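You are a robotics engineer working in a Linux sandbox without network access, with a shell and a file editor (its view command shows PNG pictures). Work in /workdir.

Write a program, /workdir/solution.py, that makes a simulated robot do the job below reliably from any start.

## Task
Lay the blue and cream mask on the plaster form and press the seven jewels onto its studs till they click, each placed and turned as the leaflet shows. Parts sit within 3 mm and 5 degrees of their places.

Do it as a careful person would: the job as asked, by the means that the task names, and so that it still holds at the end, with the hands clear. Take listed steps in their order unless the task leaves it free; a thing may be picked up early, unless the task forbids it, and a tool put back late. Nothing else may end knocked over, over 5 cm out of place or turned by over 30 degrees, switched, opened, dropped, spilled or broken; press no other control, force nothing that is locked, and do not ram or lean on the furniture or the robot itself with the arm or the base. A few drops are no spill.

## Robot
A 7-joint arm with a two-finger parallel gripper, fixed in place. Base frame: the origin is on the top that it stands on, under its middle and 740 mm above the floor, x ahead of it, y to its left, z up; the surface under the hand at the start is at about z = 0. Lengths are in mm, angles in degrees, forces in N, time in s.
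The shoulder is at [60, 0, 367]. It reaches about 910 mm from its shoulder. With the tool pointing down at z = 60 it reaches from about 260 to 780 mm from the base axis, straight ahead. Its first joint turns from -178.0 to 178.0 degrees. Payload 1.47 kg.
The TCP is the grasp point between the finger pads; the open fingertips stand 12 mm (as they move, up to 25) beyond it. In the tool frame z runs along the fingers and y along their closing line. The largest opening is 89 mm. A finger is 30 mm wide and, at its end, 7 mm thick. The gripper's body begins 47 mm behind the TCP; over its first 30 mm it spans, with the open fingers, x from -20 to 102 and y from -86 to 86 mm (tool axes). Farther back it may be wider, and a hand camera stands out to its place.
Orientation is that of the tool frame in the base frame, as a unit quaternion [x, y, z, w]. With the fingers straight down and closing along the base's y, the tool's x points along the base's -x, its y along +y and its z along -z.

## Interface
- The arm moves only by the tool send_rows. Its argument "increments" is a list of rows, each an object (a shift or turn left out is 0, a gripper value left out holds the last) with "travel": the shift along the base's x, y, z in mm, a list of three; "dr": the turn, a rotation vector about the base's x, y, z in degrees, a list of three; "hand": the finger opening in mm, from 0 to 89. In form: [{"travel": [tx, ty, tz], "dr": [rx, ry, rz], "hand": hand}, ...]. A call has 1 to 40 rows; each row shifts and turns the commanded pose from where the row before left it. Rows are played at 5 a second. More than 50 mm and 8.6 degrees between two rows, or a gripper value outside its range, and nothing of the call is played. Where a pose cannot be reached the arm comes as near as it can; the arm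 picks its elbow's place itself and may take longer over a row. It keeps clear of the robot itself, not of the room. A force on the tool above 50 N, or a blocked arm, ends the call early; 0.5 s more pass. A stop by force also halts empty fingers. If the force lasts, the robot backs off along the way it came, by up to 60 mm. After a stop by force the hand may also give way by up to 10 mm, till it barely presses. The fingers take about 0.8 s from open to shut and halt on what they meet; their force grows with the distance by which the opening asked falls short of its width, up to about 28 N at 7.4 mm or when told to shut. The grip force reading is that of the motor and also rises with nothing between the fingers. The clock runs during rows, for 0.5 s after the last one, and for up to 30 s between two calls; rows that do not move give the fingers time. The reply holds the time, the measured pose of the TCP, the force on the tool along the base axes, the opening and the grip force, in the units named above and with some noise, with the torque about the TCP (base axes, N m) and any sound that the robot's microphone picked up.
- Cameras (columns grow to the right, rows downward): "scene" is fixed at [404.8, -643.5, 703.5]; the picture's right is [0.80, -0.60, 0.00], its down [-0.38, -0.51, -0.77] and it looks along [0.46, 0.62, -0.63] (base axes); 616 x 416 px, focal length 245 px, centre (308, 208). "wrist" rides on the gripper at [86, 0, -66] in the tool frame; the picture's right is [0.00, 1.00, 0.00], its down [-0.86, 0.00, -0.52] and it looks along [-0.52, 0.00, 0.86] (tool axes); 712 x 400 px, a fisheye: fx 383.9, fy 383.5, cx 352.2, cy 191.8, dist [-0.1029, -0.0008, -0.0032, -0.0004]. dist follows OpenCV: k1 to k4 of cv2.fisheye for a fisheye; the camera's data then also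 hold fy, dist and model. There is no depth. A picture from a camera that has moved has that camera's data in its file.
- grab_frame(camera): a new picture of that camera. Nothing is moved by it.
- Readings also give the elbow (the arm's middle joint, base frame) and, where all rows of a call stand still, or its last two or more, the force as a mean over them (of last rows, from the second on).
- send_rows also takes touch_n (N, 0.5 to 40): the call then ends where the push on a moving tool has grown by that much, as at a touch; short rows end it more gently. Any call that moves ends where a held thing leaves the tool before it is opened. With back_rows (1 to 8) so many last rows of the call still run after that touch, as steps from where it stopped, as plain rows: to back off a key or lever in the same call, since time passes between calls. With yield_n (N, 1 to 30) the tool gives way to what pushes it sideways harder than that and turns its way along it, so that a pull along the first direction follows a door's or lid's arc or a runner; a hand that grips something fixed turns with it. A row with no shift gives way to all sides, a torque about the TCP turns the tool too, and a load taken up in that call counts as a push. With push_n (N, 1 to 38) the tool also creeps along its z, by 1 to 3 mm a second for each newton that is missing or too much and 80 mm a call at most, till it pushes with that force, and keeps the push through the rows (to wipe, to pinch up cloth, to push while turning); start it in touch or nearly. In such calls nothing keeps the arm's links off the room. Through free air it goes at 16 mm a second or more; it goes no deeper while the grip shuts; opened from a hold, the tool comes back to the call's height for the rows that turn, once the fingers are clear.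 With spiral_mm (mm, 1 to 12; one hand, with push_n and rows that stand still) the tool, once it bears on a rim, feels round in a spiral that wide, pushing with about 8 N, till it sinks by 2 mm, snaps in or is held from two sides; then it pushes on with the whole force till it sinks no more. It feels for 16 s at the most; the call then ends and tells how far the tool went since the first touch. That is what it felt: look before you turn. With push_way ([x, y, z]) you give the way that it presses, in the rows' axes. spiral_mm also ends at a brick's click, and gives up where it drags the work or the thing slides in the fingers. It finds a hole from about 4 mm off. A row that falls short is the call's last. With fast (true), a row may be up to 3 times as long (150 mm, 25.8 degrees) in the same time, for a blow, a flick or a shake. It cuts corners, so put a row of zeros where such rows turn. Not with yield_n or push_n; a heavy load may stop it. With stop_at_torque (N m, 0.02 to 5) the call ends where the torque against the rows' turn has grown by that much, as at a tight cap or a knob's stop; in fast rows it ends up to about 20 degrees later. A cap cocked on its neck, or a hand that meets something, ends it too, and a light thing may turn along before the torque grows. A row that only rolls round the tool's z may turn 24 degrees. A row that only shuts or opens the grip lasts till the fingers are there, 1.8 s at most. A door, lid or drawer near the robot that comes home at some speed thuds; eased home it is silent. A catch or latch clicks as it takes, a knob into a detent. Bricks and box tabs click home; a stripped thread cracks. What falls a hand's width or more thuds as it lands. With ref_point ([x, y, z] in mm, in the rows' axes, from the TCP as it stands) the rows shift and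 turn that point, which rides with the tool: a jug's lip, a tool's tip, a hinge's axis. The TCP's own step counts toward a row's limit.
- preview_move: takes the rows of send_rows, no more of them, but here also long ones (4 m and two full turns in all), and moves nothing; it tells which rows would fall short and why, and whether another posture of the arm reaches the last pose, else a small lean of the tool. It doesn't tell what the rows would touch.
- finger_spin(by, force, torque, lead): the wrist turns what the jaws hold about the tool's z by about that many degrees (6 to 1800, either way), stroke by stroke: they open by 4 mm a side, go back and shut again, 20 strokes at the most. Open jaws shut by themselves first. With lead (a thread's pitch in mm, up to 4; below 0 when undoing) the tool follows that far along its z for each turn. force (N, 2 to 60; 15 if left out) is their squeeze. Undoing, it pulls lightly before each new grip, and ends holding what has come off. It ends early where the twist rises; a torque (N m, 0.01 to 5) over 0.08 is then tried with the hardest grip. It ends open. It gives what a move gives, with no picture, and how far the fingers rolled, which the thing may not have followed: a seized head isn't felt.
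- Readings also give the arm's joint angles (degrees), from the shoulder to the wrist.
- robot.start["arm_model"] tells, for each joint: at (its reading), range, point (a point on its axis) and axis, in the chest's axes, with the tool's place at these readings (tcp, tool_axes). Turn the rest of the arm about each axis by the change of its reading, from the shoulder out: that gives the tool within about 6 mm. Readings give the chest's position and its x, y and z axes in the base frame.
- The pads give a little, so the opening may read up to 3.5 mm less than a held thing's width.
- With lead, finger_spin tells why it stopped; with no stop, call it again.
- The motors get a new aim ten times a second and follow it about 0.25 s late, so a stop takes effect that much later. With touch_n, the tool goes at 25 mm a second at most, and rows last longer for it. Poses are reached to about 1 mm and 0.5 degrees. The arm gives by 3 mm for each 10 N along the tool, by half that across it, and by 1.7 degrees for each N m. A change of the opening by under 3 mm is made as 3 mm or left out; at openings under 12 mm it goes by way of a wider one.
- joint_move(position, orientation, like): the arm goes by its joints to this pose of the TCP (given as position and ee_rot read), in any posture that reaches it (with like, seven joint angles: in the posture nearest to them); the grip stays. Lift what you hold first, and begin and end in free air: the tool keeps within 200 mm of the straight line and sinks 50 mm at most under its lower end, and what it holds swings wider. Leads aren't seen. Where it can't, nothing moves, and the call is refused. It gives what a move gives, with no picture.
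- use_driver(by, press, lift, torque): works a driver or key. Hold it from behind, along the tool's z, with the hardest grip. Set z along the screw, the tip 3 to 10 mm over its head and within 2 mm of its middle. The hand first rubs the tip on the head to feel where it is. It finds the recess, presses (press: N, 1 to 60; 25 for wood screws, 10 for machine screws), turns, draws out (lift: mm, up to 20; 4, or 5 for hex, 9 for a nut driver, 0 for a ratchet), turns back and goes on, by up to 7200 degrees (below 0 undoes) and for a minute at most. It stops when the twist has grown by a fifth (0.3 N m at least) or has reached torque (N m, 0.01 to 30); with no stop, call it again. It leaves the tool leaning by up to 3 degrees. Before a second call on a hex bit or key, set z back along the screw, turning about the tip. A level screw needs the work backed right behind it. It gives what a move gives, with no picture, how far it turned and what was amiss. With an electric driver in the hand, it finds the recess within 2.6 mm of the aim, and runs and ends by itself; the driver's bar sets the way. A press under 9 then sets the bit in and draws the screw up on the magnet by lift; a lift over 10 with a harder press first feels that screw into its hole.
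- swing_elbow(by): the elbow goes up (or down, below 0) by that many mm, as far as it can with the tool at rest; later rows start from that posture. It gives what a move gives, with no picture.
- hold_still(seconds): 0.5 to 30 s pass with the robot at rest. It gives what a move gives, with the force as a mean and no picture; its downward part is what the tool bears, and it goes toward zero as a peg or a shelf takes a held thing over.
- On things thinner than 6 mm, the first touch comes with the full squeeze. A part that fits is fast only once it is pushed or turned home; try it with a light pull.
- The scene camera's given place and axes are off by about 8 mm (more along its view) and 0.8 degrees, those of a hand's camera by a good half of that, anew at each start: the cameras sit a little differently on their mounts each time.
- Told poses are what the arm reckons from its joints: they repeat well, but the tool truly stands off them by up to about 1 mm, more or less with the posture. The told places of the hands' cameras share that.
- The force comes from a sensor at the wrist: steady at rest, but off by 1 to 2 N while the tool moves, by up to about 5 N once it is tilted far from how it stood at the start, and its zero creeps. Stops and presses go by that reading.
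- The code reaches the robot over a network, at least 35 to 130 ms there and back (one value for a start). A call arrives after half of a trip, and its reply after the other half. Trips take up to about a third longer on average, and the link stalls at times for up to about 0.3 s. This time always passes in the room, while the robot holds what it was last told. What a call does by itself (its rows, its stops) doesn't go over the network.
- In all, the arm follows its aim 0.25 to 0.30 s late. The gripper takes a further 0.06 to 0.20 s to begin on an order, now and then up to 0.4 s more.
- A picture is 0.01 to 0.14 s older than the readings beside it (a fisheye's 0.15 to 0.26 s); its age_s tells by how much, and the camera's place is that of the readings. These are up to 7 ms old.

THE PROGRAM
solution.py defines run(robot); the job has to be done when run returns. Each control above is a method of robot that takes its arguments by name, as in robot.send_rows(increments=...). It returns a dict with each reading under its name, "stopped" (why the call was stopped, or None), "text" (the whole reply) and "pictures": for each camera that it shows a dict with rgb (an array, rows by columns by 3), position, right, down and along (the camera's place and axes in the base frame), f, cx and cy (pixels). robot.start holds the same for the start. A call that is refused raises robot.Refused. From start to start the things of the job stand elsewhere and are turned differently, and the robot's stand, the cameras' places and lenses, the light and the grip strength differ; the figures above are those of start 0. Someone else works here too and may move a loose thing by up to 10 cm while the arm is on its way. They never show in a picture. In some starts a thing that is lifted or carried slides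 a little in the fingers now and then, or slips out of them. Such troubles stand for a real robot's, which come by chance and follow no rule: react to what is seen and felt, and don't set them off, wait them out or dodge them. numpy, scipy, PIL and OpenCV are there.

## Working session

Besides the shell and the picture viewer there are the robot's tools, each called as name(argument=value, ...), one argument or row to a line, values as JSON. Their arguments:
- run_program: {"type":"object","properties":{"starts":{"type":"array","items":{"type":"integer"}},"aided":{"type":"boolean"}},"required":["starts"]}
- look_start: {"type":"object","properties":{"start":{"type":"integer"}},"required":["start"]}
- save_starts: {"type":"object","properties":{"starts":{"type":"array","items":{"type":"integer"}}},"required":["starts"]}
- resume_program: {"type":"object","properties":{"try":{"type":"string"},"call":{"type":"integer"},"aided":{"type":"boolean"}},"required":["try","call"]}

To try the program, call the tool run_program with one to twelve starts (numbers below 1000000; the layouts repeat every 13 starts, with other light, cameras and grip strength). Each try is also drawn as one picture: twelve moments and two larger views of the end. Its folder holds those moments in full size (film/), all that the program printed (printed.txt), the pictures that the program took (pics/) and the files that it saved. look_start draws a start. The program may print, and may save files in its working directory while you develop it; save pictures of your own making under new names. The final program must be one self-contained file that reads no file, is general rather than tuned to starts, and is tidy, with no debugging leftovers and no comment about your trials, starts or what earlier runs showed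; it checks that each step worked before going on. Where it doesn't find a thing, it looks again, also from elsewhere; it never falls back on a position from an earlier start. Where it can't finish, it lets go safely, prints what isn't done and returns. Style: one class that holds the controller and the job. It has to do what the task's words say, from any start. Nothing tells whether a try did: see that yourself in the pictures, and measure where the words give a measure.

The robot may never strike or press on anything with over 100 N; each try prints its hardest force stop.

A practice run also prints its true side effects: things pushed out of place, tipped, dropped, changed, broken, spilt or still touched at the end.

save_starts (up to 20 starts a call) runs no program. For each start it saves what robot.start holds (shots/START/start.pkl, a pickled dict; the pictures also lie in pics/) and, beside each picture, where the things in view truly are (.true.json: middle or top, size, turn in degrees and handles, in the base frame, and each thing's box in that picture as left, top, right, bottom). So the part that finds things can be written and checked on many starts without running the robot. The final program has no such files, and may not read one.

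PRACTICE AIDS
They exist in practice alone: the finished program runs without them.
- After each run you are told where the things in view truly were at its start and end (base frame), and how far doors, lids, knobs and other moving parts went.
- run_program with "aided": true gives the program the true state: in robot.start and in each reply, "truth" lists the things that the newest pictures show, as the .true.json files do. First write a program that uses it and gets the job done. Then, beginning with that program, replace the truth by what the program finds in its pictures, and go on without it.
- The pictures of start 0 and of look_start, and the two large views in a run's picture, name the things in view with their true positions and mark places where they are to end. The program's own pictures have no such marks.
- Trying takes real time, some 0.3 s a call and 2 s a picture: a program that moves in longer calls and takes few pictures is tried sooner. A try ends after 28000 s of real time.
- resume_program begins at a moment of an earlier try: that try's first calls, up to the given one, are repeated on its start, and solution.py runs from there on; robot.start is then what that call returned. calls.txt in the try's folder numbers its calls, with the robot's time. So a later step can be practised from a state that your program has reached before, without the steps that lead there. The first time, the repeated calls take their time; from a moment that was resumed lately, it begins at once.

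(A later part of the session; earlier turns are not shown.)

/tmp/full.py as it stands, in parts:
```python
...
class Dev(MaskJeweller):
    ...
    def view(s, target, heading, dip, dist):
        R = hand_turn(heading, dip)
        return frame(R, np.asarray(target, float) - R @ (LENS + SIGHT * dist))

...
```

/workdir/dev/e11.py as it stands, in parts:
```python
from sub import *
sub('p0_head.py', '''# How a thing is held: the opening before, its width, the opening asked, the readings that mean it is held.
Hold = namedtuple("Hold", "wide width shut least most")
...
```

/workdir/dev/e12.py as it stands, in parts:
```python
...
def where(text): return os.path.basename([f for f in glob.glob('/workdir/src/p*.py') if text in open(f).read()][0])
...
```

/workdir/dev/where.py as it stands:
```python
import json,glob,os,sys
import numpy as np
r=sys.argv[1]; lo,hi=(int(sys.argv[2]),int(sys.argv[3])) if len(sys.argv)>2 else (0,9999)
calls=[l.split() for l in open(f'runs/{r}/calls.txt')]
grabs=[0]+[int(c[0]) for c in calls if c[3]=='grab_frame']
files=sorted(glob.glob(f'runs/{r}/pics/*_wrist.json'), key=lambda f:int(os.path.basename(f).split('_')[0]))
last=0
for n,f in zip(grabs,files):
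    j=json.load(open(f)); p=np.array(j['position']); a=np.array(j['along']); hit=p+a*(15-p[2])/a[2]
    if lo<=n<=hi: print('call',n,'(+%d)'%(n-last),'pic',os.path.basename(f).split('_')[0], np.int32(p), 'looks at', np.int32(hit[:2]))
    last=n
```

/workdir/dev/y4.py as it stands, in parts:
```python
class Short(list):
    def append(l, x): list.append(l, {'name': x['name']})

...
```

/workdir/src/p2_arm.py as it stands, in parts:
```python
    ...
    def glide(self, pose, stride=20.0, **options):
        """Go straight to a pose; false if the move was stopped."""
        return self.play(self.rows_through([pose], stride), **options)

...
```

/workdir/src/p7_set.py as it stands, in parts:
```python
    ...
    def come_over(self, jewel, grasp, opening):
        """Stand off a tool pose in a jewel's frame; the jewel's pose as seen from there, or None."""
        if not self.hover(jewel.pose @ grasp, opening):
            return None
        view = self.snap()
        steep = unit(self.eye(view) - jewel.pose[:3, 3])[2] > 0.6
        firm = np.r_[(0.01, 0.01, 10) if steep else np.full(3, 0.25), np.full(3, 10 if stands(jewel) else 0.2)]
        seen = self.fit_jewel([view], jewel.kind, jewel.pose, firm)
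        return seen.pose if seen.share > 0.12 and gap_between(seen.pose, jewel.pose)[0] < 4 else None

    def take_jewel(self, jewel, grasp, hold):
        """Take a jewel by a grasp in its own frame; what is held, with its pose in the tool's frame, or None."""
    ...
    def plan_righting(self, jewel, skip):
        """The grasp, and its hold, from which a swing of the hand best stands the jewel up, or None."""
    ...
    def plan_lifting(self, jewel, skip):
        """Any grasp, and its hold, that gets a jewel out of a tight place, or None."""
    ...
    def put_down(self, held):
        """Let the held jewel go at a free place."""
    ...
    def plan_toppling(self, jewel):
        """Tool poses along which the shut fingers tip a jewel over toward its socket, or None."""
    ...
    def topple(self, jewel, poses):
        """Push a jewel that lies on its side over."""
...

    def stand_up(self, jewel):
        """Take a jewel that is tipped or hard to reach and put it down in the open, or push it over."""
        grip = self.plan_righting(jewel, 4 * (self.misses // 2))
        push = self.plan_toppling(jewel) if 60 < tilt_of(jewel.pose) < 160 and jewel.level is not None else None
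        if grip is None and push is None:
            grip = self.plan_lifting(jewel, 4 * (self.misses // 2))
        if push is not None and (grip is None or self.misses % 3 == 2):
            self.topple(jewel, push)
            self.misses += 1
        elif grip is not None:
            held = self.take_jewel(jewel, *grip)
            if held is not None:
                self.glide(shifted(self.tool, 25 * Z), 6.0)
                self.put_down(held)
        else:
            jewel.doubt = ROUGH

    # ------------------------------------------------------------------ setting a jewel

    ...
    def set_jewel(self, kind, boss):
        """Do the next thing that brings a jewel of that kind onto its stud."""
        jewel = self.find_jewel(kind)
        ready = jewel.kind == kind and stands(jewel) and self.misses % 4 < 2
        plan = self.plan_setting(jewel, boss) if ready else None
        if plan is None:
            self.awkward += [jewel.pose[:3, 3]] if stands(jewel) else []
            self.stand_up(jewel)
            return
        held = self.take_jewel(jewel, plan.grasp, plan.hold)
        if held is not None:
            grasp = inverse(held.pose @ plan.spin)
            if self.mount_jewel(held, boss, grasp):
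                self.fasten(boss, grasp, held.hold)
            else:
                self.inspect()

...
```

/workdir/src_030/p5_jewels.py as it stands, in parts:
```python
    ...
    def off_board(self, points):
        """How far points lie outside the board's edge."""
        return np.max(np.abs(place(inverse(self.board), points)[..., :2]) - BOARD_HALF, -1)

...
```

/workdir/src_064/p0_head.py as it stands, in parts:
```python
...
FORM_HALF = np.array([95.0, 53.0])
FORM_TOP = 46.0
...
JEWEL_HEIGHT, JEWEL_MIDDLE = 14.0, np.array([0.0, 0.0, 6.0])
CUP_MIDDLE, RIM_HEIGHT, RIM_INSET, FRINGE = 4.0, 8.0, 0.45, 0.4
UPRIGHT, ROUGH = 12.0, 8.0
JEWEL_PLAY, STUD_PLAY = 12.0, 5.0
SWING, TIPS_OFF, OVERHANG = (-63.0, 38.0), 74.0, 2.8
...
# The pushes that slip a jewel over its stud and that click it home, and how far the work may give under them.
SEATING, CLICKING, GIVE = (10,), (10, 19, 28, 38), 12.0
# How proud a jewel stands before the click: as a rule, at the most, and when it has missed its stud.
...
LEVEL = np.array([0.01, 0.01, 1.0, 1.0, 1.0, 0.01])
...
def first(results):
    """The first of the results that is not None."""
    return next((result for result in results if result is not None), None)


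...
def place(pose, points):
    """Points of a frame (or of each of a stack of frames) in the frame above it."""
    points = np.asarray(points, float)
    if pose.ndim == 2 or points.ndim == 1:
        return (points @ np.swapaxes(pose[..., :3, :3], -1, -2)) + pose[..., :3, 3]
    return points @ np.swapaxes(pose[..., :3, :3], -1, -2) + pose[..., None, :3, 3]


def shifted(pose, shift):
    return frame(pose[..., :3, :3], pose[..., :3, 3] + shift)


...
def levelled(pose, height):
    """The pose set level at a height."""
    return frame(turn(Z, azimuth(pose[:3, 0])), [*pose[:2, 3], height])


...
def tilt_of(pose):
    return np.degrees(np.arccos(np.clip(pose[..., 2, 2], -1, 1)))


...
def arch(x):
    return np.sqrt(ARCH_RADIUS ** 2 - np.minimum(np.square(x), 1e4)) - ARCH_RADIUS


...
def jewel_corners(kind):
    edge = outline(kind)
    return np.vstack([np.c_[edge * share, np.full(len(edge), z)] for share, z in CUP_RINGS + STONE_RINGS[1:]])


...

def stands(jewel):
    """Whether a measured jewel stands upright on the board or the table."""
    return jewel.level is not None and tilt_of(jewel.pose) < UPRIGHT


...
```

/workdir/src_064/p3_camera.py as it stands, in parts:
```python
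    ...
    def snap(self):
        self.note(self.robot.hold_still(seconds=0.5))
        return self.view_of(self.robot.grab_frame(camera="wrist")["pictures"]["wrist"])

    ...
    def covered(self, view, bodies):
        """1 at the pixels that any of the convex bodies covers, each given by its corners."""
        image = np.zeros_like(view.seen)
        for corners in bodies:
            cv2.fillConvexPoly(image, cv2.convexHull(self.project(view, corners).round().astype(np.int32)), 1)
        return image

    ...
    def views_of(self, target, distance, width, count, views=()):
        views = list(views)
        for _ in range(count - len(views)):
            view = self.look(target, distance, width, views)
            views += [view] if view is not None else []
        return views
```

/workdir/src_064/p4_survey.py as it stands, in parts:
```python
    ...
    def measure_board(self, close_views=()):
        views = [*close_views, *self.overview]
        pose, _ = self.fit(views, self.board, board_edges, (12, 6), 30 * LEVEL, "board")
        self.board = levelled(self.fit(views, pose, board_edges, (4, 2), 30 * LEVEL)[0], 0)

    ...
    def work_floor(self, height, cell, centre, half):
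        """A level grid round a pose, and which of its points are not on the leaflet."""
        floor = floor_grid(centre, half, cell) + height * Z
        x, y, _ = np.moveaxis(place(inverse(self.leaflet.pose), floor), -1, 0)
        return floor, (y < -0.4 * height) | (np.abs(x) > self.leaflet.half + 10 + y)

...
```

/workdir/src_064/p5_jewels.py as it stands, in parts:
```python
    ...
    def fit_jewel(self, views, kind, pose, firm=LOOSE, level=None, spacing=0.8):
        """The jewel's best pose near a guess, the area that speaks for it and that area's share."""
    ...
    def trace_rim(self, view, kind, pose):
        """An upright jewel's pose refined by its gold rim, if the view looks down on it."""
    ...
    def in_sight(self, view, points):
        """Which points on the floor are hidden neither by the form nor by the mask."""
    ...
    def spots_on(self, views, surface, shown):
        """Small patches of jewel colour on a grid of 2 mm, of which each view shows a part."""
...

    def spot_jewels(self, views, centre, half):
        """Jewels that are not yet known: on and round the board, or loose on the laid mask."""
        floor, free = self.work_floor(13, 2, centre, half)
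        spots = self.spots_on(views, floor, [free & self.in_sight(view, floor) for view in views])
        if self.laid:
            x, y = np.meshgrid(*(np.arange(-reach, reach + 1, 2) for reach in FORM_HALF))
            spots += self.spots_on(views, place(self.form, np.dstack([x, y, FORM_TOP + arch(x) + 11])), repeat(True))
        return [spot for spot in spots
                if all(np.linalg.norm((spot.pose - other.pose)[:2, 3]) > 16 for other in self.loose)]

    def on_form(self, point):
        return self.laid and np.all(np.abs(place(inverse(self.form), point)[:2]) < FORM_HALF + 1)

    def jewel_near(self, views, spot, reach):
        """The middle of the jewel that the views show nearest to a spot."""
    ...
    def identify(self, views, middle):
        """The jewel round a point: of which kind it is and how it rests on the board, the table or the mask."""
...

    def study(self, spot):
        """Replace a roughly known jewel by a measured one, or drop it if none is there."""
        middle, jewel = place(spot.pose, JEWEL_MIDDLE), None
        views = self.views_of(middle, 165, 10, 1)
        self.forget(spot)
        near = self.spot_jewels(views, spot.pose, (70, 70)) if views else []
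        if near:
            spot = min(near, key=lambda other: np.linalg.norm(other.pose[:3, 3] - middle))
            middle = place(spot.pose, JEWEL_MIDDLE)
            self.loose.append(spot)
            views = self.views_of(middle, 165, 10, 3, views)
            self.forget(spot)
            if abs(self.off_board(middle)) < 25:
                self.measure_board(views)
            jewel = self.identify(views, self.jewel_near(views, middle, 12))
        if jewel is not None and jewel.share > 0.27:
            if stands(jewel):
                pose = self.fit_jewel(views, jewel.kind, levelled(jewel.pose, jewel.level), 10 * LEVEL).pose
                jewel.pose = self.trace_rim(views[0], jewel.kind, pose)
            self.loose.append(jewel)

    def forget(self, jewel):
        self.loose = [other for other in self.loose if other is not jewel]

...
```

```bash
cd /workdir; sed -n 45,140p src/p7_set.py; cat dev/off.py; cat dev/full.py; cat dev/tools.py; python3 dev/where.py 064_start3003 | tail -60
```

```text
        fall = (depth * np.cos(lean) + (15 - aside * np.sign(lean)) * np.abs(np.sin(lean))
                - np.interp(left, (0, 40), (2.5, 7)) - at_edge * BOARD_TOP)
        below = np.max(-np.sign(pitch)[:, None] * (turn(Z, headings)[:, :2, 0] @ outline(jewel.kind).T)[way], 1)
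        cost = ((letting_go_cost(left, fall, at_edge) + at_edge * (below - 9) / 6).min(0) + (180 - tilt_of(poses)) / 60
                + skews[way] / 6 + widths[way] / 10 + np.maximum(7 - cover, 0) / 1.2 + np.abs(poses[:, 2, 1]) * 3
                + np.abs(aside) / 30)
        corners = place(poses, lattice((-15, 15), (-12, 12), (fingertip(18),)))
        order = np.argsort(cost)
        order = order[((poses[:, 2, 2] < -0.45) & (corners[..., 2].min(1) > (jewel.level or 0) + 1) & (cover > 2)
                       & (np.abs(poses[:, 2, 1]) < (0.25 if tilt_of(jewel.pose) > 60 else 1)))[order]]
        found = []
        for batch in np.array_split(order, len(order) // 150 + 1):
            for width in np.unique(np.round(widths[way[batch]] / 3) * 3):
                some = batch[np.round(widths[way[batch]] / 3) * 3 == width]
                found += list(some[self.room_to_reach(poses[some], (width + JEWEL_PLAY, width), 1.2, [jewel]) > 0])
            if len(found) > skip:
                break
        if not found:
            return None
        best = sorted(found, key=lambda index: cost[index])[min(skip, len(found) - 1)]
        return grasps[best], jewel_hold(widths[way[best]], 3.5)

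    def plan_lifting(self, jewel, skip):
        """Any grasp, and its hold, that gets a jewel out of a tight place, or None."""
        heading, dip, aside, depth, play = lattice(np.arange(0, 360, 15), (0, -20, 20, -40, 40), np.arange(-12, 13, 4),
                                                   (2, 3.5, 5, 7), (10, 6)).T
        rotations = hand_turn(heading, dip)
        widths, near, far = pinched(place(jewel.pose, jewel_corners(jewel.kind)), rotations[:, :, 1], 3)
        across = np.abs(np.einsum("nij,ni->jn", rotations, near - far))
        skews = np.degrees(np.arctan2(np.hypot(across[0], across[2]), across[1]))
        cover = np.minimum(depth - across[2] / 2, 15 - np.abs(aside) - across[0] / 2)
        poses = pinch_poses(rotations, (near + far) / 2, widths, aside, depth)

        def has_room(index):
            openings = widths[index] + play[index], widths[index]
            return (self.clearance(poses[index], openings[0], [jewel]) > 0.5
                    and self.room_to_reach(poses[[index]], openings, 0.5, [jewel])[0] > 0)

        order = np.argsort(skews / 4 - np.minimum(cover, 5) + np.abs(dip) / 20 - play / 4)
        room = np.concatenate([self.clearance(batch, 20, [jewel]) for batch in np.array_split(poses, 30)])
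        order = order[((skews < 25) & (cover > 0.5) & (room > -4))[order]]
        found = list(islice(filter(has_room, order), skip + 1))
        if not found:
            return None
        return inverse(jewel.pose) @ poses[found[-1]], jewel_hold(widths[found[-1]], 5.0, play[found[-1]])

    def roomiest(self, spots):
        """Those of the spots with most room for the hand and in easiest reach, the best first."""
        spokes = turn(Z, np.arange(0, 360, 15)) @ X
        rings = spots[:, None, None] + np.arange(10, 91, 10)[:, None, None] * spokes + 8 * Z
        blocked = (self.distance(rings) < 4) | (self.distance(rings + 70 * Z) < 4)
        room = 10 * np.cumprod(~blocked.any(-1), 1).sum(1)
        span = np.linalg.norm((spots - SHOULDER)[:, :2], axis=1)
        way = np.linalg.norm(spots - self.tool[:3, 3], axis=1)
        joints, fine = self.postures(frame(hand_turn(azimuth(spots - SHOULDER)), spots + (HOVER + 25) * Z))
        cramped = np.maximum(70 - self.arm_clearance(joints) * fine, 0)
        tried = sum(np.linalg.norm(spots - spot, axis=1) < 60 for spot in self.awkward)
        order = np.argsort(0.3 * np.maximum(np.abs(span - 480) - 80, 0) + 0.04 * way + cramped + 60 * tried - room)
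        return order[room[order] >= 30]

    def poses_over_board(self, held, upright):
        """Tool poses, with their costs, that hold a jewel nearly upright over free places of the board."""
        dips = np.clip(upright, *SWING) - np.sign(upright) * np.array([0, 6, 12, 20, 30, 45])
        spots = place(self.board, lattice(np.arange(-360, 361, 20), np.arange(-90, 91, 20), (BOARD_TOP,)))
        spots = spots[self.roomiest(spots)[:60:3]]
        rank, side, dip = lattice(np.arange(len(spots)), np.arange(-150, 151, 30), dips).T
        spots = spots[rank.astype(int)]
        poses = frame(hand_turn(azimuth(spots - SHOULDER) + side, dip))
        poses, fall = self.lowered(shifted(poses, spots - place(poses @ held.pose, JEWEL_MIDDLE)), held)
        return poses, letting_go_cost(tilt_of(poses @ held.pose), fall, False) + rank / 8 + np.abs(side) / 240

    def poses_over_edge(self, held, upright):
        """Tool poses, with their costs, from which a jewel on its side tips off the board's edge, socket first."""
        dips = np.clip(upright - np.sign(upright) * TIPS_OFF, *SWING) - np.sign(upright) * np.array([0, 6, 14])
        rim = board_rim(20)
        rim = rim[np.max(BOARD_HALF - np.abs(rim[:, :2]), 1) > 25]
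        spots = place(self.board, rim)
        inward = -np.trunc(rim[:, :2] / BOARD_HALF * 1.001) @ self.board[:3, :2].T
        order = self.roomiest(spots)
        rank, dip = lattice(np.arange(len(order)), dips).T
        choice = order[rank.astype(int)]
        poses = frame(hand_turn(azimuth(inward[choice]) - azimuth(hand_turn(0, dip) @ held.pose[:3, 2]), dip))
        middles = spots[choice] - OVERHANG * inward[choice]
        poses, fall = self.lowered(shifted(poses, middles - place(poses @ held.pose, JEWEL_MIDDLE)), held)
        return poses, letting_go_cost(tilt_of(poses @ held.pose), fall, True) + rank / 40

    def lowered(self, poses, held):
        """The poses lowered till the jewel or the hand nearly touches, and how far the jewel would fall."""
        points, room = hand_shape(held.hold.width)
        jewel = self.height_over_floor(place(poses @ held.pose, jewel_skin(held.kind, 1.5)[0]), FRINGE + 0.3)
        way = np.minimum(jewel, self.height_over_floor(place(poses, points), room + 1.3))
        return shifted(poses, -way[:, None] * Z), jewel - way

    def plan_letting_go(self, held):
        """Tool poses, the best first, where the held jewel can be let go low so that it ends upright."""
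        upright = np.degrees(np.arctan2(-held.pose[0, 2], -held.pose[2, 2]))
"""offline: load the program's parts with a fake robot"""
import pickle, glob, json, numpy as np, cv2
np.set_printoptions(suppress=True, linewidth=190, precision=2)
src = ''.join(open(f).read() for f in sorted(glob.glob('/workdir/src/p*.py'))) + open('/workdir/dev/tools.py').read()
open('/tmp/prog.py', 'w').write(src)
import sys; sys.path.insert(0, '/tmp')
from prog import *
from dev.u import grid, up, load
TR = json.load(open('/workdir/dev/truth.json'))
def fake(n=0):
    return Dev(SimpleNamespace(start=pickle.load(open(f'/workdir/shots/{n}/start.pkl', 'rb'))))
RUNS = ['016_start13', '016_start1', '015_start2', '016_start16', '016_start17', '016_start18', '016_start6', '016_start7', '015_start8', '016_start22', '016_start23', '015_start24', '016_start12']
def data(run, mount=True):
    """(controller, list of views with .name/.truth); board, white and the cached mount are set"""
    import os
    n = int(run.split('start')[1]); s = fake(n % 13); s.log = None; L = load(run); V = []
    f = f'/workdir/dev/cache/{run}.pkl'; C = pickle.load(open(f, 'rb')) if os.path.exists(f) else {}
    if mount and 'mount' in C: s.mount, s.calibrated = C['mount'], True
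    for l in L:
        s.tool, s.opening = l['tool'], l['opening']; v = s.view_of(l['pic']); v.name = l['name']; v.truth = l['truth']; V.append(v)
    s.overview = [v for v in V if v.name == 'over'][-3:]
    if 'white' in C:
        s.white, s.board = C['white'], C['board']
        if mount:
            for k in ('form', 'mask', 'leaflet'): setattr(s, k, C.get(k))
    else:
        s.place_board(s.overview); cache(run, white=s.white, board=s.board)
    s.T = TR[str(n % 13)]
    return s, V
def cache(run, **k):
    import os
    os.makedirs('/workdir/dev/cache', exist_ok=True); f = f'/workdir/dev/cache/{run}.pkl'
    C = pickle.load(open(f, 'rb')) if os.path.exists(f) else {}; C.update(k); pickle.dump(C, open(f, 'wb'))
def tpose(t): return frame(turn(Z, t['yaw']), [*t['centre'][:2], t['foot_top_z'][0]])
def show(ims, n, name='a'): cv2.imwrite(f'/workdir/pics/{name}.png', grid([np.clip(i, 0, 255).astype(np.uint8)[..., ::-1] for i in ims], n))
PAL = dict(board=(60, 90, 90), pale=(230, 230, 230), wood=(150, 120, 110), blue=(0, 60, 255), gold=(255, 255, 0), orange=(255, 120, 0), red=(255, 0, 0), green=(0, 200, 0), purple=(170, 0, 255))
def paint(s, v): return sum(s.colour(v, k)[..., None] * np.float32(c) for k, c in PAL.items())
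def overlay(s, v, k, p, h=40, f=3, img=None):
    u = s.project(v, place(p, JEWEL_MIDDLE)); u = np.round(u)
    im = up(cv2.getRectSubPix(np.float32(v.rgb if img is None else img), (2 * h + 1, 2 * h + 1), tuple(map(float, u))), f).clip(0, 255).astype(np.uint8).copy()
    e = outline(k); eye = place(inverse(p), s.eye(v))
    def px(P): return np.round(((s.project(v, place(p, P)) - u + h + .5) * f - .5) * 16).astype(np.int32)
    C = jewel_corners(k)
    cv2.polylines(im, [cv2.convexHull(px(C))], True, (255, 255, 255), 1, cv2.LINE_AA, 4)
    cv2.polylines(im, [cv2.convexHull(px(C[C[:, 2] >= STONE_RINGS[0][1]]))], True, (0, 255, 255), 1, cv2.LINE_AA, 4)
    return im
def replay(run, upto=8):
    """controller calibrated from a full run's first pictures; all views"""
    n = int(run.split('start')[1]); s = fake(n % 13); s.log = None; L = load(run); V = []
    if 'camera' not in L[0].get('state', {}):
        for l in L[:4]:
            s.tool, s.opening = l['tool'], l['opening']; V.append(s.view_of(l['pic']))
        s.calibrate(V)
    def get(i):
        l = L[i]; s.tool, s.opening = l['tool'], l['opening']
        for k, x in l.get('state', {}).items():
            if k != 'mount': setattr(s, k, x)
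        v = s.view_of(l['pic']); v.truth = l['truth']; v.name = l['name']; return v
    return s, get, L
def dots(s, v, P, f=2, col=(255, 0, 0), im=None):
    im = up(v.rgb, f).clip(0, 255).astype(np.uint8).copy() if im is None else im
    for u in s.project(v, P): cv2.circle(im, tuple(np.round(((u + .5) * f - .5) * 16).astype(int)), 20, col, -1, cv2.LINE_AA, 4)
    return im
def from_files(s, run, upto, count, opening=28.0):
    """views rebuilt from the pictures that the tool saved, the last ones before a call"""
    from PIL import Image
    F = sorted(glob.glob(f'/workdir/runs/{run}/pics/*_wrist.json'), key=lambda f: int(f.split('/')[-1].split('_')[0]))
    F = [f for f in F if int(f.split('/')[-1].split('_')[0]) <= upto][-count:]; V = []
    for f in F:
        d = json.load(open(f)); d['rgb'] = np.array(Image.open(f[:-4] + 'png').convert('RGB'))
        cam = frame(np.transpose([d['right'], d['down'], d['along']]), d['position'])
        s.tool = cam @ inverse(frame(np.transpose([Y, np.cross(SIGHT, Y), SIGHT]), LENS)); s.opening = opening
        V.append(s.view_of(d))
    return V
def each_case(cases):
    run = None
    for c in cases:
        if c['run'] != run:
            run = c['run']; s, get, L = replay('023_start8' if run == '026_start8' else run)
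            nums = sorted(int(f.split('/')[-1].split('_')[0]) for f in glob.glob(f'/workdir/runs/{run}/pics/*_wrist.json'))
        if run == '026_start8':
            get(29); V = from_files(s, run, nums[c['n']], c['views'])
        else:
            V = [get(i) for i in range(c['n'] - c['views'], c['n'])]
        yield c, s, V


_out = open('trace.txt', 'w')
def _say(*a): print(*a, file=_out, flush=True)

def _trace(name, fmt):
    base = getattr(MaskJeweller, name)
    def wrap(s, *a, **k):
        s.tag = name if name in ('study', 'find_mask', 'find_form', 'carry_mask', 'mount_jewel', 'stand_up', 'look_round') else s.tag
        out = base(s, *a, **k)
        try:
            text = fmt(s, out, *a, **k)
            if text is not None: _say('[%d|%d] %s' % (s.calls, len(s.log), name), text)
        except Exception as e: _say(name, 'fmt failed', repr(e))
        return out
    setattr(Dev, name, wrap)

def _p(T): return '%s yaw %.1f tilt %.1f' % (T[:3, 3].round(1), azimuth(T[:3, 0]), tilt_of(T)) if T is not None else None
def _rel(a, b):
    d = inverse(a) @ b
    return '%s %s' % (d[:3, 3].round(1), turn_vector(d[:3, :3]).round(1))
def _true(s, word, at, r=40):
    T = sorted([t for t in s.things if word in t['name'] and np.linalg.norm(t['centre'] - at) < r], key=lambda t: np.linalg.norm(t['centre'] - at))[:1]
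    return ''.join('{%s %s y%.0f t%d}' % (t['name'][:6], np.int32(t['centre']), t['yaw'], t['tilt']) for t in T)
def _keep(name, keep):
    base = getattr(MaskJeweller, name)
    def wrap(s, *a, **k):
        out = base(s, *a, **k); keep(s, out, *a, **k); return out
    setattr(MaskJeweller, name, wrap)
def _fit(s, o, views, pose, edges, reaches, *a, **k):
    if edges is form_edges: s.form_agreement = o[1]
    elif edges is not board_edges: s.agreement = o[1] if reaches != (3, 2) or not s.second else max(s.agreement, o[1])
    if reaches == (3, 2): s.second = not s.second
Dev.second = False; Dev.shares = []; Dev.closed = -1
_keep('fit', _fit)
def _fj(s, o, views, kind, pose, firm=LOOSE, *a):
    s.seen = round(float(o.share), 2), np.round(gap_between(o.pose, pose), 1).tolist()
    if firm[5] == 0.02: s.shares = (s.shares + [o.share])[-7:]
_keep('fit_jewel', _fj)
_keep('grip', lambda s, o, w: setattr(s, 'closed', s.opening) if w < 1 or w == CHEEK_HOLD.shut else None)
def _work(s):
    try: MaskJeweller.work(s)
    except Exception:
        import traceback; _say('FAILED', traceback.format_exc()); print(traceback.format_exc()); raise
Dev.work = _work
_trace('find_form', lambda s, o: _p(s.form) + _true(s, 'form', s.form[:3, 3]))
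_trace('find_mask', lambda s, o, *a: _p(s.mask) + _true(s, 'mask', s.mask[:3, 3]) + ' %.2f' % s.agreement)
_trace('follow_form', lambda s, o, *a: 'rel seat ' + _rel(s.mask_seat(), s.mask))
_trace('identify', lambda s, o, v, m: '%s %s share %.2f views %d' % (o.kind, _p(o.pose), o.share, len(v)) + _true(s, 'jewel', place(o.pose, JEWEL_MIDDLE), 15))
_trace('look_round', lambda s, o, a: (a, len(o)))
_trace('tow_mask', lambda s, o, *a: '%s %s' % (o, _p(s.mask)))
_trace('take', lambda s, o, g, w: '%s want %.1f got %.1f' % (o, w.width, getattr(s, 'closed', -1)))
_trace('take_jewel', lambda s, o, j, g, w: None if o is not None else 'FAILED %s' % (getattr(s, 'seen', None),))
_trace('travel', lambda s, o, g, *a: None if o is not None else 'FAILED %s %s' % (_p(np.reshape(g, (-1, 4, 4))[0]), s.reply['stopped']))
_trace('play', lambda s, o, r, **k: None if o or k.get('touch_n') == 5 and len(r) > 7 else 'stopped: %s' % s.reply['stopped'])
_trace('measure_mask', lambda s, o, v, p, *a: 'NONE %.2f' % s.agreement if o is None else ('moved ' + _rel(p, o) + ' %.2f' % s.agreement if len(v) == 1 else None))
_trace('plan_righting', lambda s, o, j, k: 'NONE' if o is None else '%s tilt %.0f hand %.0f pitch %.0f' % (j.kind, tilt_of(j.pose), 180 - tilt_of(j.pose @ o[0]), np.degrees(np.arctan2(-o[0][2, 0], -o[0][2, 2]))))
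def _before(s, kind, held):
    s.let_go = (round(float(tilt_of(s.tool @ held))), round(float(place(s.tool @ held, jewel_corners(kind))[:, 2].min() - BOARD_TOP), 1), round(float(s.off_board(place(s.tool @ held, JEWEL_MIDDLE))), 1))
    _say('   let go at tilt, fall, off', s.let_go, _p(s.tool @ held), 'hand %.0f' % (180 - tilt_of(s.tool)))
_trace('topple', lambda s, o, j, p: '%s tilt %.0f' % (j.kind, tilt_of(j.pose)))
def _put(s, held):
    s.putting = held
    try: MaskJeweller.put_down(s, held)
    finally: s.putting = None
def _release(s, w):
    if s.putting is not None: _before(s, s.putting.kind, s.putting.pose)
    MaskJeweller.release(s, w)
Dev.putting = None; Dev.put_down = _put; Dev.release = _release
_trace('inspect', lambda s, o: ' '.join(_sits(s, b) for b in s.set) + ' least share %.2f' % min(s.shares + [1]))
def _held(view_index, s, kind):
    l = s.log[view_index]
    T = [t for t in l['truth'] if kind in t['name'] and np.linalg.norm(t['centre'] - l['tool'][:3, 3]) < 90]
    T = sorted(T, key=lambda t: np.linalg.norm(t['centre'] - l['tool'][:3, 3]))[:1]
    return ''.join('%s y%.0f t%d' % (place(inverse(l['tool']), t['centre']).round(1), wrapped(t['yaw'] - azimuth(l['tool'][:3, 0])), t['tilt']) for t in T)
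_trace('slide', lambda s, o, a, b, h: '%.1f' % o + ' %s > %s' % (_held(-2, s, h.kind), _held(-1, s, h.kind)))
_trace('carry_mask', lambda s, o, *a: 'height %.0f form agreement %.2f' % (a[1], getattr(s, 'form_agreement', -1)))
_trace('straighten', lambda s, o: '')

def _press(s, home, forces, *a):
    s.marks = []; s.home = home
    out = MaskJeweller.press(s, home, forces, *a)
    _say('[%d] press' % s.calls, 'top' if len(forces) > 2 else 'seat', s.clicked, ' '.join(s.marks), '->', (inverse(home) @ s.tool)[:3, 3].round(1), turn_vector((inverse(home) @ s.tool)[:3, :3]).round(1))
    s.home = None
    return out
Dev.press = _press
def _sits(s, boss):
    m = [t for t in s.things if 'mask' in t['name']]
    T = [t for t in s.things if t['name'].endswith('jewel') and np.linalg.norm(t['centre'] - s.seat(boss)[:3, 3]) < 14]
    if not m or not T: return '?'
    return '{%d t%d z%d}' % (wrapped(T[0]['yaw'] - m[0]['yaw'], SAME_AFTER[T[0]['name'].split()[0]] or 1), T[0]['tilt'], T[0]['foot_top_z'][0])
_trace('check_fit', lambda s, o, b: 'misfit %d: %.1f/%.1f %s' % (b, *s.misfits[b], _sits(s, b)) if o is not None else 'NONE')

class Counted:
    def __init__(c, robot, s): c.robot, c.s = robot, s
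    def __getattr__(c, name):
        f = getattr(c.robot, name)
        if name in ('start', 'Refused'): return f
        def call(**k):
            c.s.calls += 1
            try: r = f(**k)
            except c.robot.Refused as e: _say('[%d] REFUSED' % c.s.calls, name, str(e)[:150]); c.s.calls -= 1; raise
            if getattr(c.s, 'home', None) is not None and name == 'send_rows' and ('push_n' in k or 'touch_n' in k):
                c.s.marks.append('%s:%.1f%s' % (k.get('push_n', 't'), place(inverse(c.s.home), r['position'])[2], '!' if r.get('heard') else ''))
            if r.get('heard'):
                c.s.click_force = k.get('push_n')
                if r['heard'] != 'snap': _say('[%d] HEARD' % c.s.calls, r['heard'])
            return r
        return call


def run(robot):
    s = Dev(robot); s.calls = 0; s.click_force = None; s.robot = Counted(robot, s)
    try:
        s.run()
    finally:
        s.save()
_trace('feel_for_stud', lambda s, o, h: '%.1f' % s.short_of(h))
def _grip(s, w):
    stud = s.opening < 12 and w == 0 and s.mask is not None and not s.set and s.opening > 6
    if stud: _say('   stud grip from', s.reply['position'], s.reply['contact_force'], s.opening, 'mask z %.1f' % s.mask[2, 3])
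    MaskJeweller.grip(s, w)
    if stud: _say('   stud grip to  ', s.reply['position'], s.reply['contact_force'], s.opening)
Dev.grip = _grip


import pickle, json, time
from copy import deepcopy
np.set_printoptions(suppress=True, linewidth=170, precision=2)


class Dev(MaskJeweller):
    def __init__(s, robot):
        s.log = []; s.known = {}; s.tag = ''; s.things = []
        super().__init__(robot)

    def note(s, reply):
        if reply.get('truth'): s.learn(reply['truth'])
        return super().note(reply)

    def learn(s, truth):
        things = truth['things'] if isinstance(truth, dict) else truth
        s.things = things

    def shot(s, name):
        s.note(s.robot.hold_still(seconds=0.5))
        o = s.robot.grab_frame(camera='wrist')
        if o.get('truth'): s.learn(o['truth'])
        s.log.append(dict(name=name, pic=o['pictures']['wrist'], truth=o.get('truth'), tool=s.tool, opening=s.opening))

    def view_of(s, shot):
        if s.log is not None:
            s.log.append(dict(name=s.tag, pic=shot, tool=s.tool, opening=s.opening, truth=s.things, t=s.reply['time'], joints=s.joints, state=deepcopy({k: getattr(s, k) for k in ('camera', 'calibrated', 'white', 'board', 'form', 'mask', 'leaflet', 'loose', 'set')})))
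        return super().view_of(shot)

    def find(s, word):
        return [t for t in s.things if word in t['name']]

    def say(s, tag):
        r = s.reply
        print(tag, 't', r['time'], 'pos', r['position'], 'F', r['contact_force'], 'T', r['ft_torque'], 'w', r['gripper_width'], r['gripper_force'],
              'stop', r['stopped'], {k: v for k, v in r.items() if 'sound' in k or 'hear' in k})

    def view(s, target, heading, dip, dist):
        R = hand_turn(heading, dip)
        return frame(R, np.asarray(target, float) - R @ (LENS + SIGHT * dist))

    def save(s):
        pickle.dump(s.log, open('log.pkl', 'wb'))

    def load_truth(s, T):
        for t in T:
            if 'board' in t['name']: s.board = frame(turn(Z, t['yaw']), [*t['centre'][:2], 0])
            if 'leaflet' in t['name']: s.leaflet = SimpleNamespace(pose=frame(turn(Z, t['yaw']), [*t['centre'][:2], 0]) @ frame(origin=[0, -96, 0]), half=210)
            if 'form' in t['name']: s.form = frame(turn(Z, t['yaw']), [*t['centre'][:2], 9.3])
            if 'mask' in t['name']: s.mask = frame(turn(Z, t['yaw']), [*t['centre'][:2], 9.3])
            if t['name'].endswith('jewel'):
                k = t['name'].split()[0]; p = frame(turn(Z, t['yaw']), [*t['centre'][:2], t['foot_top_z'][0] + .3])
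                if k == 'red': p = p @ frame(np.eye(3), [0, -4.5, 0])
                s.loose.append(SimpleNamespace(kind=k, pose=p, doubt=1, tilt=t['tilt']))
call 56 (+3) pic 072 [260 334 148] looks at [168 315]
call 59 (+3) pic 075 [185 221 149] looks at [166 313]
call 62 (+3) pic 079 [231 204 179] looks at [231 204]
call 65 (+3) pic 083 [293 277 149] looks at [233 205]
call 68 (+3) pic 086 [160 266 148] looks at [232 205]
call 71 (+3) pic 090 [323 147 179] looks at [323 147]
call 74 (+3) pic 094 [321  53 149] looks at [321 147]
call 77 (+3) pic 097 [415 148 149] looks at [322 149]
call 80 (+3) pic 101 [448 261 179] looks at [449 261]
call 83 (+3) pic 104 [409 175 149] looks at [451 259]
call 88 (+5) pic 111 [365 302 148] looks at [450 262]
call 91 (+3) pic 114 [336 754 232] looks at [335 754]
call 94 (+3) pic 118 [248 682 197] looks at [346 763]
call 99 (+5) pic 124 [275 743 223] looks at [341 756]
call 102 (+3) pic 127 [343 754 174] looks at [346 723]
call 113 (+11) pic 140 [247 513 178] looks at [224 532]
call 124 (+11) pic 152 [250 519 248] looks at [250 519]
call 127 (+3) pic 155 [289 627 212] looks at [243 498]
call 130 (+3) pic 159 [141 559 212] looks at [269 511]
call 135 (+5) pic 164 [382 373  72] looks at [443 273]
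call 146 (+11) pic 176 [119 418 157] looks at [207 418]
call 156 (+10) pic 187 [156 418 179] looks at [156 418]
call 159 (+3) pic 191 [ 85 346 149] looks at [148 416]
call 164 (+5) pic 196 [ 78 480 150] looks at [148 418]
call 169 (+5) pic 202 [ 16 466  57] looks at [130 427]
call 180 (+11) pic 214 [117 634 156] looks at [206 636]
call 190 (+10) pic 224 [156 639 179] looks at [155 639]
call 193 (+3) pic 228 [108 716 149] looks at [144 629]
call 196 (+3) pic 231 [ 56 592 148] looks at [142 628]
call 203 (+7) pic 239 [217 581 141] looks at [163 634]
call 213 (+10) pic 249 [140 624 179] looks at [139 625]
call 216 (+3) pic 253 [117 724 148] looks at [152 638]
call 219 (+3) pic 256 [ 64 601 148] looks at [152 636]
call 226 (+7) pic 264 [ 97 622 156] looks at [168 636]
call 241 (+15) pic 280 [393 257 180] looks at [393 258]
call 244 (+3) pic 283 [367 382 149] looks at [386 290]
call 247 (+3) pic 286 [293 271 148] looks at [385 289]
call 252 (+5) pic 291 [379 435  62] looks at [383 290]
call 267 (+15) pic 307 [328 336 179] looks at [328 335]
call 270 (+3) pic 310 [295 248 469] looks at [298 250]
call 273 (+3) pic 314 [240 412 469] looks at [291 534]
call 276 (+3) pic 317 [183 431 469] looks at [290 817]
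call 279 (+3) pic 320 [164 179 329] looks at [163 180]
call 282 (+3) pic 323 [164 420 329] looks at [164 417]
call 285 (+3) pic 326 [164 658 328] looks at [164 660]
call 288 (+3) pic 329 [205 805 313] looks at [165 894]
call 291 (+3) pic 333 [340 803 313] looks at [371 894]
call 294 (+3) pic 336 [374 659 328] looks at [375 658]
call 297 (+3) pic 339 [375 420 329] looks at [375 419]
call 300 (+3) pic 342 [374 179 329] looks at [375 180]
call 307 (+7) pic 350 [201 329 270] looks at [ 92 188]
call 310 (+3) pic 353 [ 85 358 329] looks at [ 84 359]
call 313 (+3) pic 356 [ 85 538 328] looks at [ 86 537]
call 316 (+3) pic 359 [ 84 719 329] looks at [ 83 718]
call 319 (+3) pic 362 [ 31 812 312] looks at [ 82 894]
call 322 (+3) pic 365 [367 803 312] looks at [402 895]
call 325 (+3) pic 368 [404 719 328] looks at [405 717]
call 328 (+3) pic 372 [405 539 329] looks at [404 540]
call 333 (+5) pic 377 [405 358 329] looks at [404 359]
call 336 (+3) pic 380 [404 179 329] looks at [407 179]
```

```bash
cd /workdir; cat runs/064_start3003/printed.txt; ls runs/064_start3003 runs/064_start3003/pics | head -30; python3 dev/where.py 064_start3003 | head -20; sed -n 250,272p runs/064_start3003/calls.txt | cut -c1-220
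```

```text
What was held has slipped out of the fingers.
What was held has slipped out of the fingers.
Stopped: no red jewel was found.
Not done: stud 1 lacks its red jewel; stud 2 lacks its green jewel; stud 3 lacks its green jewel; stud 4 lacks its purple jewel; stud 5 lacks its purple jewel; stud 6 lacks its orange jewel; stud 7 lacks its orange jewel.
runs/064_start3003:
calls.txt
film
film.png
pics
printed.txt
solution.py

runs/064_start3003/pics:
000_scene.json
000_scene.png
000_wrist.json
000_wrist.png
004_wrist.json
004_wrist.png
007_wrist.json
007_wrist.png
011_wrist.json
011_wrist.png
015_wrist.json
015_wrist.png
019_wrist.json
019_wrist.png
023_wrist.json
023_wrist.png
027_wrist.json
027_wrist.png
030_wrist.json
030_wrist.png
034_wrist.json
call 0 (+0) pic 000 [224 226 349] looks at [426 226]
call 3 (+3) pic 004 [294 249 469] looks at [295 248]
call 6 (+3) pic 007 [241 412 469] looks at [293 534]
call 9 (+3) pic 011 [184 431 469] looks at [298 816]
call 12 (+3) pic 015 [251 516 267] looks at [251 517]
call 15 (+3) pic 019 [120 494 226] looks at [267 518]
call 18 (+3) pic 023 [273 386 226] looks at [247 532]
call 21 (+3) pic 027 [375 472 225] looks at [235 522]
call 24 (+3) pic 030 [406 496 179] looks at [407 496]
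call 27 (+3) pic 034 [413 589 149] looks at [404 496]
call 30 (+3) pic 038 [308 502 148] looks at [403 494]
call 35 (+5) pic 044 [306 313 178] looks at [306 313]
call 38 (+3) pic 048 [365 390 149] looks at [308 316]
call 41 (+3) pic 052 [382 255 148] looks at [308 314]
call 44 (+3) pic 056 [267 298 178] looks at [267 298]
call 47 (+3) pic 060 [180 256 149] looks at [265 296]
call 50 (+3) pic 064 [225 382 149] looks at [266 297]
call 53 (+3) pic 068 [165 312 179] looks at [164 312]
call 56 (+3) pic 072 [260 334 148] looks at [168 315]
call 59 (+3) pic 075 [185 221 149] looks at [166 313]
250 462.9 s send_rows
251 464.0 s hold_still
252 464.1 s grab_frame
253 465.3 s send_rows
254 467.2 s send_rows
255 468.0 s send_rows
256 468.9 s send_rows
257 469.7 s send_rows
258 471.0 s send_rows
259 472.1 s hold_still
260 473.7 s send_rows
261 477.1 s send_rows
262 478.4 s send_rows
263 479.5 s hold_still
264 481.2 s send_rows
265 485.2 s send_rows
266 486.3 s hold_still
267 486.4 s grab_frame
268 490.4 s send_rows
269 491.5 s hold_still
270 491.6 s grab_frame
271 493.9 s send_rows
272 494.9 s hold_still
```

View /workdir/runs/064_start3003/pics/307_wrist.png

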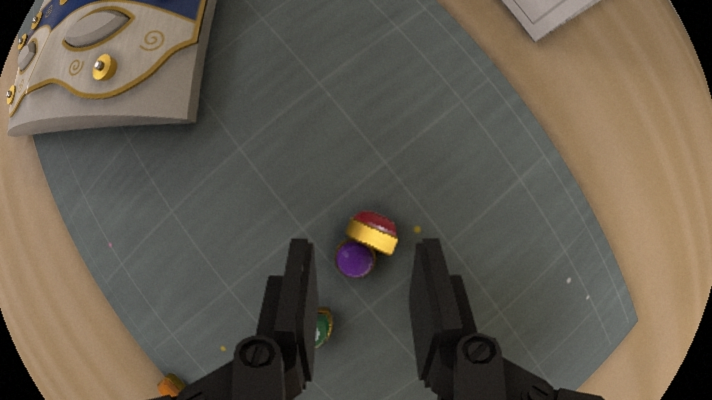

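```bash
cd /workdir
grep -h "press seat" runs/04[4-9]*/trace.txt runs/05*/trace.txt runs/06*/trace.txt 2>/dev/null | python3 -c "
import sys,re,numpy as np
R=[]
for l in sys.stdin:
    m=re.findall(r'(t|\d+):(-?\d+\.\d)(!?)',l)
    t=[float(x[1]) for x in m if x[0]=='t']; p=[float(x[1]) for x in m if x[0]=='10']; e=[float(x[1]) for x in m if x[0]=='3']
    if t and p and e: R.append((-t[-1],-p[0],-e[-1],'!' in l))
R=np.array(R); print(len(R))
for a,b in ((-9,0.8),(0.8,1.3),(1.3,1.8),(1.8,2.3),(2.3,2.8),(2.8,3.5),(3.5,4.2),(4.2,9)):
    k=(R[:,0]>=a)&(R[:,0]<b)
    if k.any(): print(a,b,k.sum(),'after 10:',np.percentile(R[k,1],[0,10,50,90,100]).round(1),'end',np.percentile(R[k,2],[0,10,50,90,100]).round(1),'clicks',R[k,3].sum())
"; cat dev/sub.py; cat dev/lint.py | head -40; ls runs | tail -40 | tr '\n' ' '
```

```text
207
-9 0.8 69 after 10: [-7.7 -5.6  0.   0.5  0.7] end [-6.8 -5.   0.1  0.7  1.1] clicks 1.0
0.8 1.3 49 after 10: [-3.2 -2.4  0.7  0.9  1.1] end [-2.5 -1.6  0.8  1.1  1.2] clicks 2.0
1.3 1.8 22 after 10: [-0.8  0.9  1.1  1.3  1.6] end [1.  1.  1.2 1.5 1.7] clicks 0.0
1.8 2.3 16 after 10: [-2.9 -1.3  1.5  2.   2.1] end [-2.1 -1.4  1.4  2.1  2.3] clicks 2.0
2.3 2.8 18 after 10: [-3.6 -1.1  1.8  2.3  2.5] end [-3.2 -1.   2.   2.4  2.6] clicks 3.0
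2.8 3.5 8 after 10: [0.3 0.4 1.8 2.8 2.9] end [0.4 0.5 1.9 2.9 3.1] clicks 0.0
3.5 4.2 7 after 10: [0.3 0.6 2.9 3.6 3.7] end [0.6 0.8 2.9 3.7 3.8] clicks 0.0
4.2 9 18 after 10: [1.7 1.9 3.4 6.6 6.6] end [1.  1.9 3.2 6.4 6.4] clicks 0.0
def sub(f,a,b,n=1):
    f='/workdir/src/'+f if '/' not in f else f
    t=open(f).read(); assert t.count(a)==n,(f,a,t.count(a)); open(f,'w').write(t.replace(a,b))
def cut(f,a,b,new):
    """replace from the start of a up to the start of b (None: to the end)"""
    f='/workdir/src/'+f if '/' not in f else f
    t=open(f).read(); i=t.index(a); j=len(t) if b is None else t.index(b,i+1); open(f,'w').write(t[:i]+new+t[j:])
import ast,re,glob
t=''.join(open(f).read() for f in sorted(glob.glob('/workdir/src/p*.py')))
tree=ast.parse(t)
names=set()
for n in ast.walk(tree):
    if isinstance(n,ast.FunctionDef): names.add(n.name)
for n in tree.body:
    if isinstance(n,ast.Assign):
        for m in ast.walk(n.targets[0]):
            if isinstance(m,ast.Name): names.add(m.id)
    if isinstance(n,(ast.Import,ast.ImportFrom)):
        for a in n.names: names.add(a.asname or a.name)
print('unused',[n for n in names if len(re.findall(r'\b'+n+r'\b',t))<2])
attrs=set(re.findall(r'self\.(\w+)',t)); print('attrs once',[a for a in attrs if len(re.findall(r'\b'+a+r'\b',t))<2])
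for f in sorted(glob.glob('/workdir/src/p*.py')):
    for i,l in enumerate(open(f)):
        if len(l)>121: print(f[13:],i+1,len(l)-1)
for n in ast.walk(tree):
    if isinstance(n,ast.FunctionDef):
        st={m.id for m in ast.walk(n) if isinstance(m,ast.Name) and isinstance(m.ctx,ast.Store)}|{a.arg for a in n.args.args}
        ld={m.id for m in ast.walk(n) if isinstance(m,ast.Name) and isinstance(m.ctx,ast.Load)}
        if st-ld-{'_'}: print('unused local',n.name,st-ld-{'_'})
054_start2008 054_start2009 054_start2010 054_start2011 054_start2012 054_start2013 055_start2007 056_start2007 057_start2007 058_start2007 059_start2007 060_start2007 061_start2007 062_start18 062_start2007 062_start2012 062_start2014 062_start23 062_start25 063_start1 063_start11 063_start2 063_start4 063_start6 063_start8 064_start3001 064_start3002 064_start3003 064_start3004 064_start3005 064_start3006 064_start3007 064_start3008 064_start3009 064_start3010 064_start3011 064_start3013 065_start3013 066_start3013 067_start3013 
```

```bash
cd /workdir; cat > /tmp/e1.py <<'E'
import sys; sys.path.insert(0,'/workdir')
from dev.sub import sub, cut
sub('p0_head.py', "UPRIGHT, ROUGH = 12.0, 8.0\n", "UPRIGHT, ROUGH, TOUCHING = 12.0, 8.0, 30.0\n")
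sub('p0_head.py', "SEATING, CLICKING, GIVE = (10,), (10, 19, 28, 38), 12.0", "SEATING, CLICKING, GIVE = (6,), (10, 19, 28, 38), 12.0")
sub('p0_head.py', '''def stands(jewel):
''', '''def apart(jewel, other):
    """How far the middles of two jewels lie apart, seen from above."""
    return np.linalg.norm((place(jewel.pose, JEWEL_MIDDLE) - place(other.pose, JEWEL_MIDDLE))[:2])


def stands(jewel):
''')
cut('p5_jewels.py', "    def spot_jewels(self", "    def on_form(self", '''    def beside(self, jewel, reach=TOUCHING):
        """The other known jewels within reach of one, the nearest first."""
        return sorted((other for other in self.loose if other is not jewel and apart(jewel, other) < reach),
                      key=lambda other: apart(jewel, other))

    def without(self, view, jewels):
        """A picture with those of the jewels blanked out that have been measured."""
        bodies = [place(jewel.pose, jewel_corners(jewel.kind)) for jewel in jewels if jewel.doubt < ROUGH]
        hidden, blanked = cv2.dilate(self.covered(view, bodies), np.ones((5, 5))), copy(view)
        blanked.rgb = np.where(hidden[..., None], np.float32(self.white), view.rgb)
        blanked.seen, blanked.colours = view.seen * (1 - hidden), {}
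        return blanked

    def spot_jewels(self, views, centre, half):
        """Jewels that are not yet known: on and round the board, or loose on the laid mask."""
        views = [self.without(view, self.loose) for view in views]
        floor, free = self.work_floor(13, 2, centre, half)
        spots = self.spots_on(views, floor, [free & self.in_sight(view, floor) for view in views])
        if self.laid:
            x, y = np.meshgrid(*(np.arange(-reach, reach + 1, 2) for reach in FORM_HALF))
            spots += self.spots_on(views, place(self.form, np.dstack([x, y, FORM_TOP + arch(x) + 11])), repeat(True))
        return [spot for spot in spots if all(apart(spot, other) > 8 + other.doubt for other in self.loose)]

''')
cut('p5_jewels.py', "    def study(self, spot):", "    def forget(self", '''    def measure_jewel(self, views, spot):
        """Add the jewel that the views show about at a spot to the known ones; false if there is none."""
        views = [self.without(view, self.beside(spot, 2 * TOUCHING)) for view in views]
        jewel = self.identify(views, self.jewel_near(views, place(spot.pose, JEWEL_MIDDLE), 12))
        if jewel.share < 0.27:
            return False
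        if stands(jewel):
            pose = self.fit_jewel(views, jewel.kind, levelled(jewel.pose, jewel.level), 10 * LEVEL).pose
            jewel.pose = self.trace_rim(views[0], jewel.kind, pose)
        self.loose.append(jewel)
        return True

    def measure_heap(self, views, spot):
        """Measure the jewel at a spot and any that touch it, each anew once the others are known."""
        for jewel in self.beside(spot):
            self.forget(jewel)
        unknown = spot
        while unknown is not None and len(self.beside(spot)) < 3 and self.measure_jewel(views, unknown):
            unknown = first(other for other in self.spot_jewels(views, spot.pose, (70, 70))
                            if apart(spot, other) < TOUCHING)
        heap = self.beside(spot)
        for jewel in heap if len(heap) > 1 else ():
            self.forget(jewel)
            self.measure_jewel(views, jewel)

    def study(self, rough):
        """Replace a roughly known jewel by a measured one, or drop it if none is there."""
        views = self.views_of(place(rough.pose, JEWEL_MIDDLE), 165, 10, 1)
        self.forget(rough)
        near = self.spot_jewels(views, rough.pose, (70, 70)) if views else []
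        if near:
            spot = min(near, key=lambda other: apart(rough, other))
            middle = place(spot.pose, JEWEL_MIDDLE)
            self.loose.append(spot)
            views = self.views_of(middle, 165, 10, 3, views)
            self.forget(spot)
            if abs(self.off_board(middle)) < 25:
                self.measure_board(views)
            self.measure_heap(views, spot)

''')
sub('p7_set.py', '''        view = self.snap()
        steep = unit''', '''        view = self.without(self.snap(), self.beside(jewel))
        for other in self.beside(jewel):
            other.doubt = ROUGH
        steep = unit''')
cut('p7_set.py', "    def stand_up(self", "    # ------------------------------------------------------------------ setting a jewel", '''    def stand_up(self, jewel):
        """Put a jewel that is tipped or hard to reach down in the open, or push it over; false if there is no way."""
        grip = self.plan_righting(jewel, 4 * (self.misses // 2))
        on_side = 60 < tilt_of(jewel.pose) < 160 and jewel.level is not None
        push = self.plan_toppling(jewel) if on_side and not self.beside(jewel) else None
        if grip is None and push is None:
            grip = self.plan_lifting(jewel, 4 * (self.misses // 2))
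        if push is not None and (grip is None or self.misses % 3 == 2):
            self.topple(jewel, push)
            self.misses += 1
        elif grip is not None:
            held = self.take_jewel(jewel, *grip)
            if held is not None:
                self.glide(shifted(self.tool, 25 * Z), 6.0)
                self.put_down(held)
        return grip is not None or push is not None

''')
sub('p7_set.py', '''            self.stand_up(jewel)
            return
''', '''            if not any(map(self.stand_up, [jewel, *self.beside(jewel, 2 * TOUCHING)])):
                jewel.doubt = ROUGH
            return
''')
E
python3 /tmp/e1.py; python3 dev/lint.py
```

```text
unused ['__init__']
attrs once []
unused local board_edges {'eye'}
unused local finger_edges {'eye'}
```

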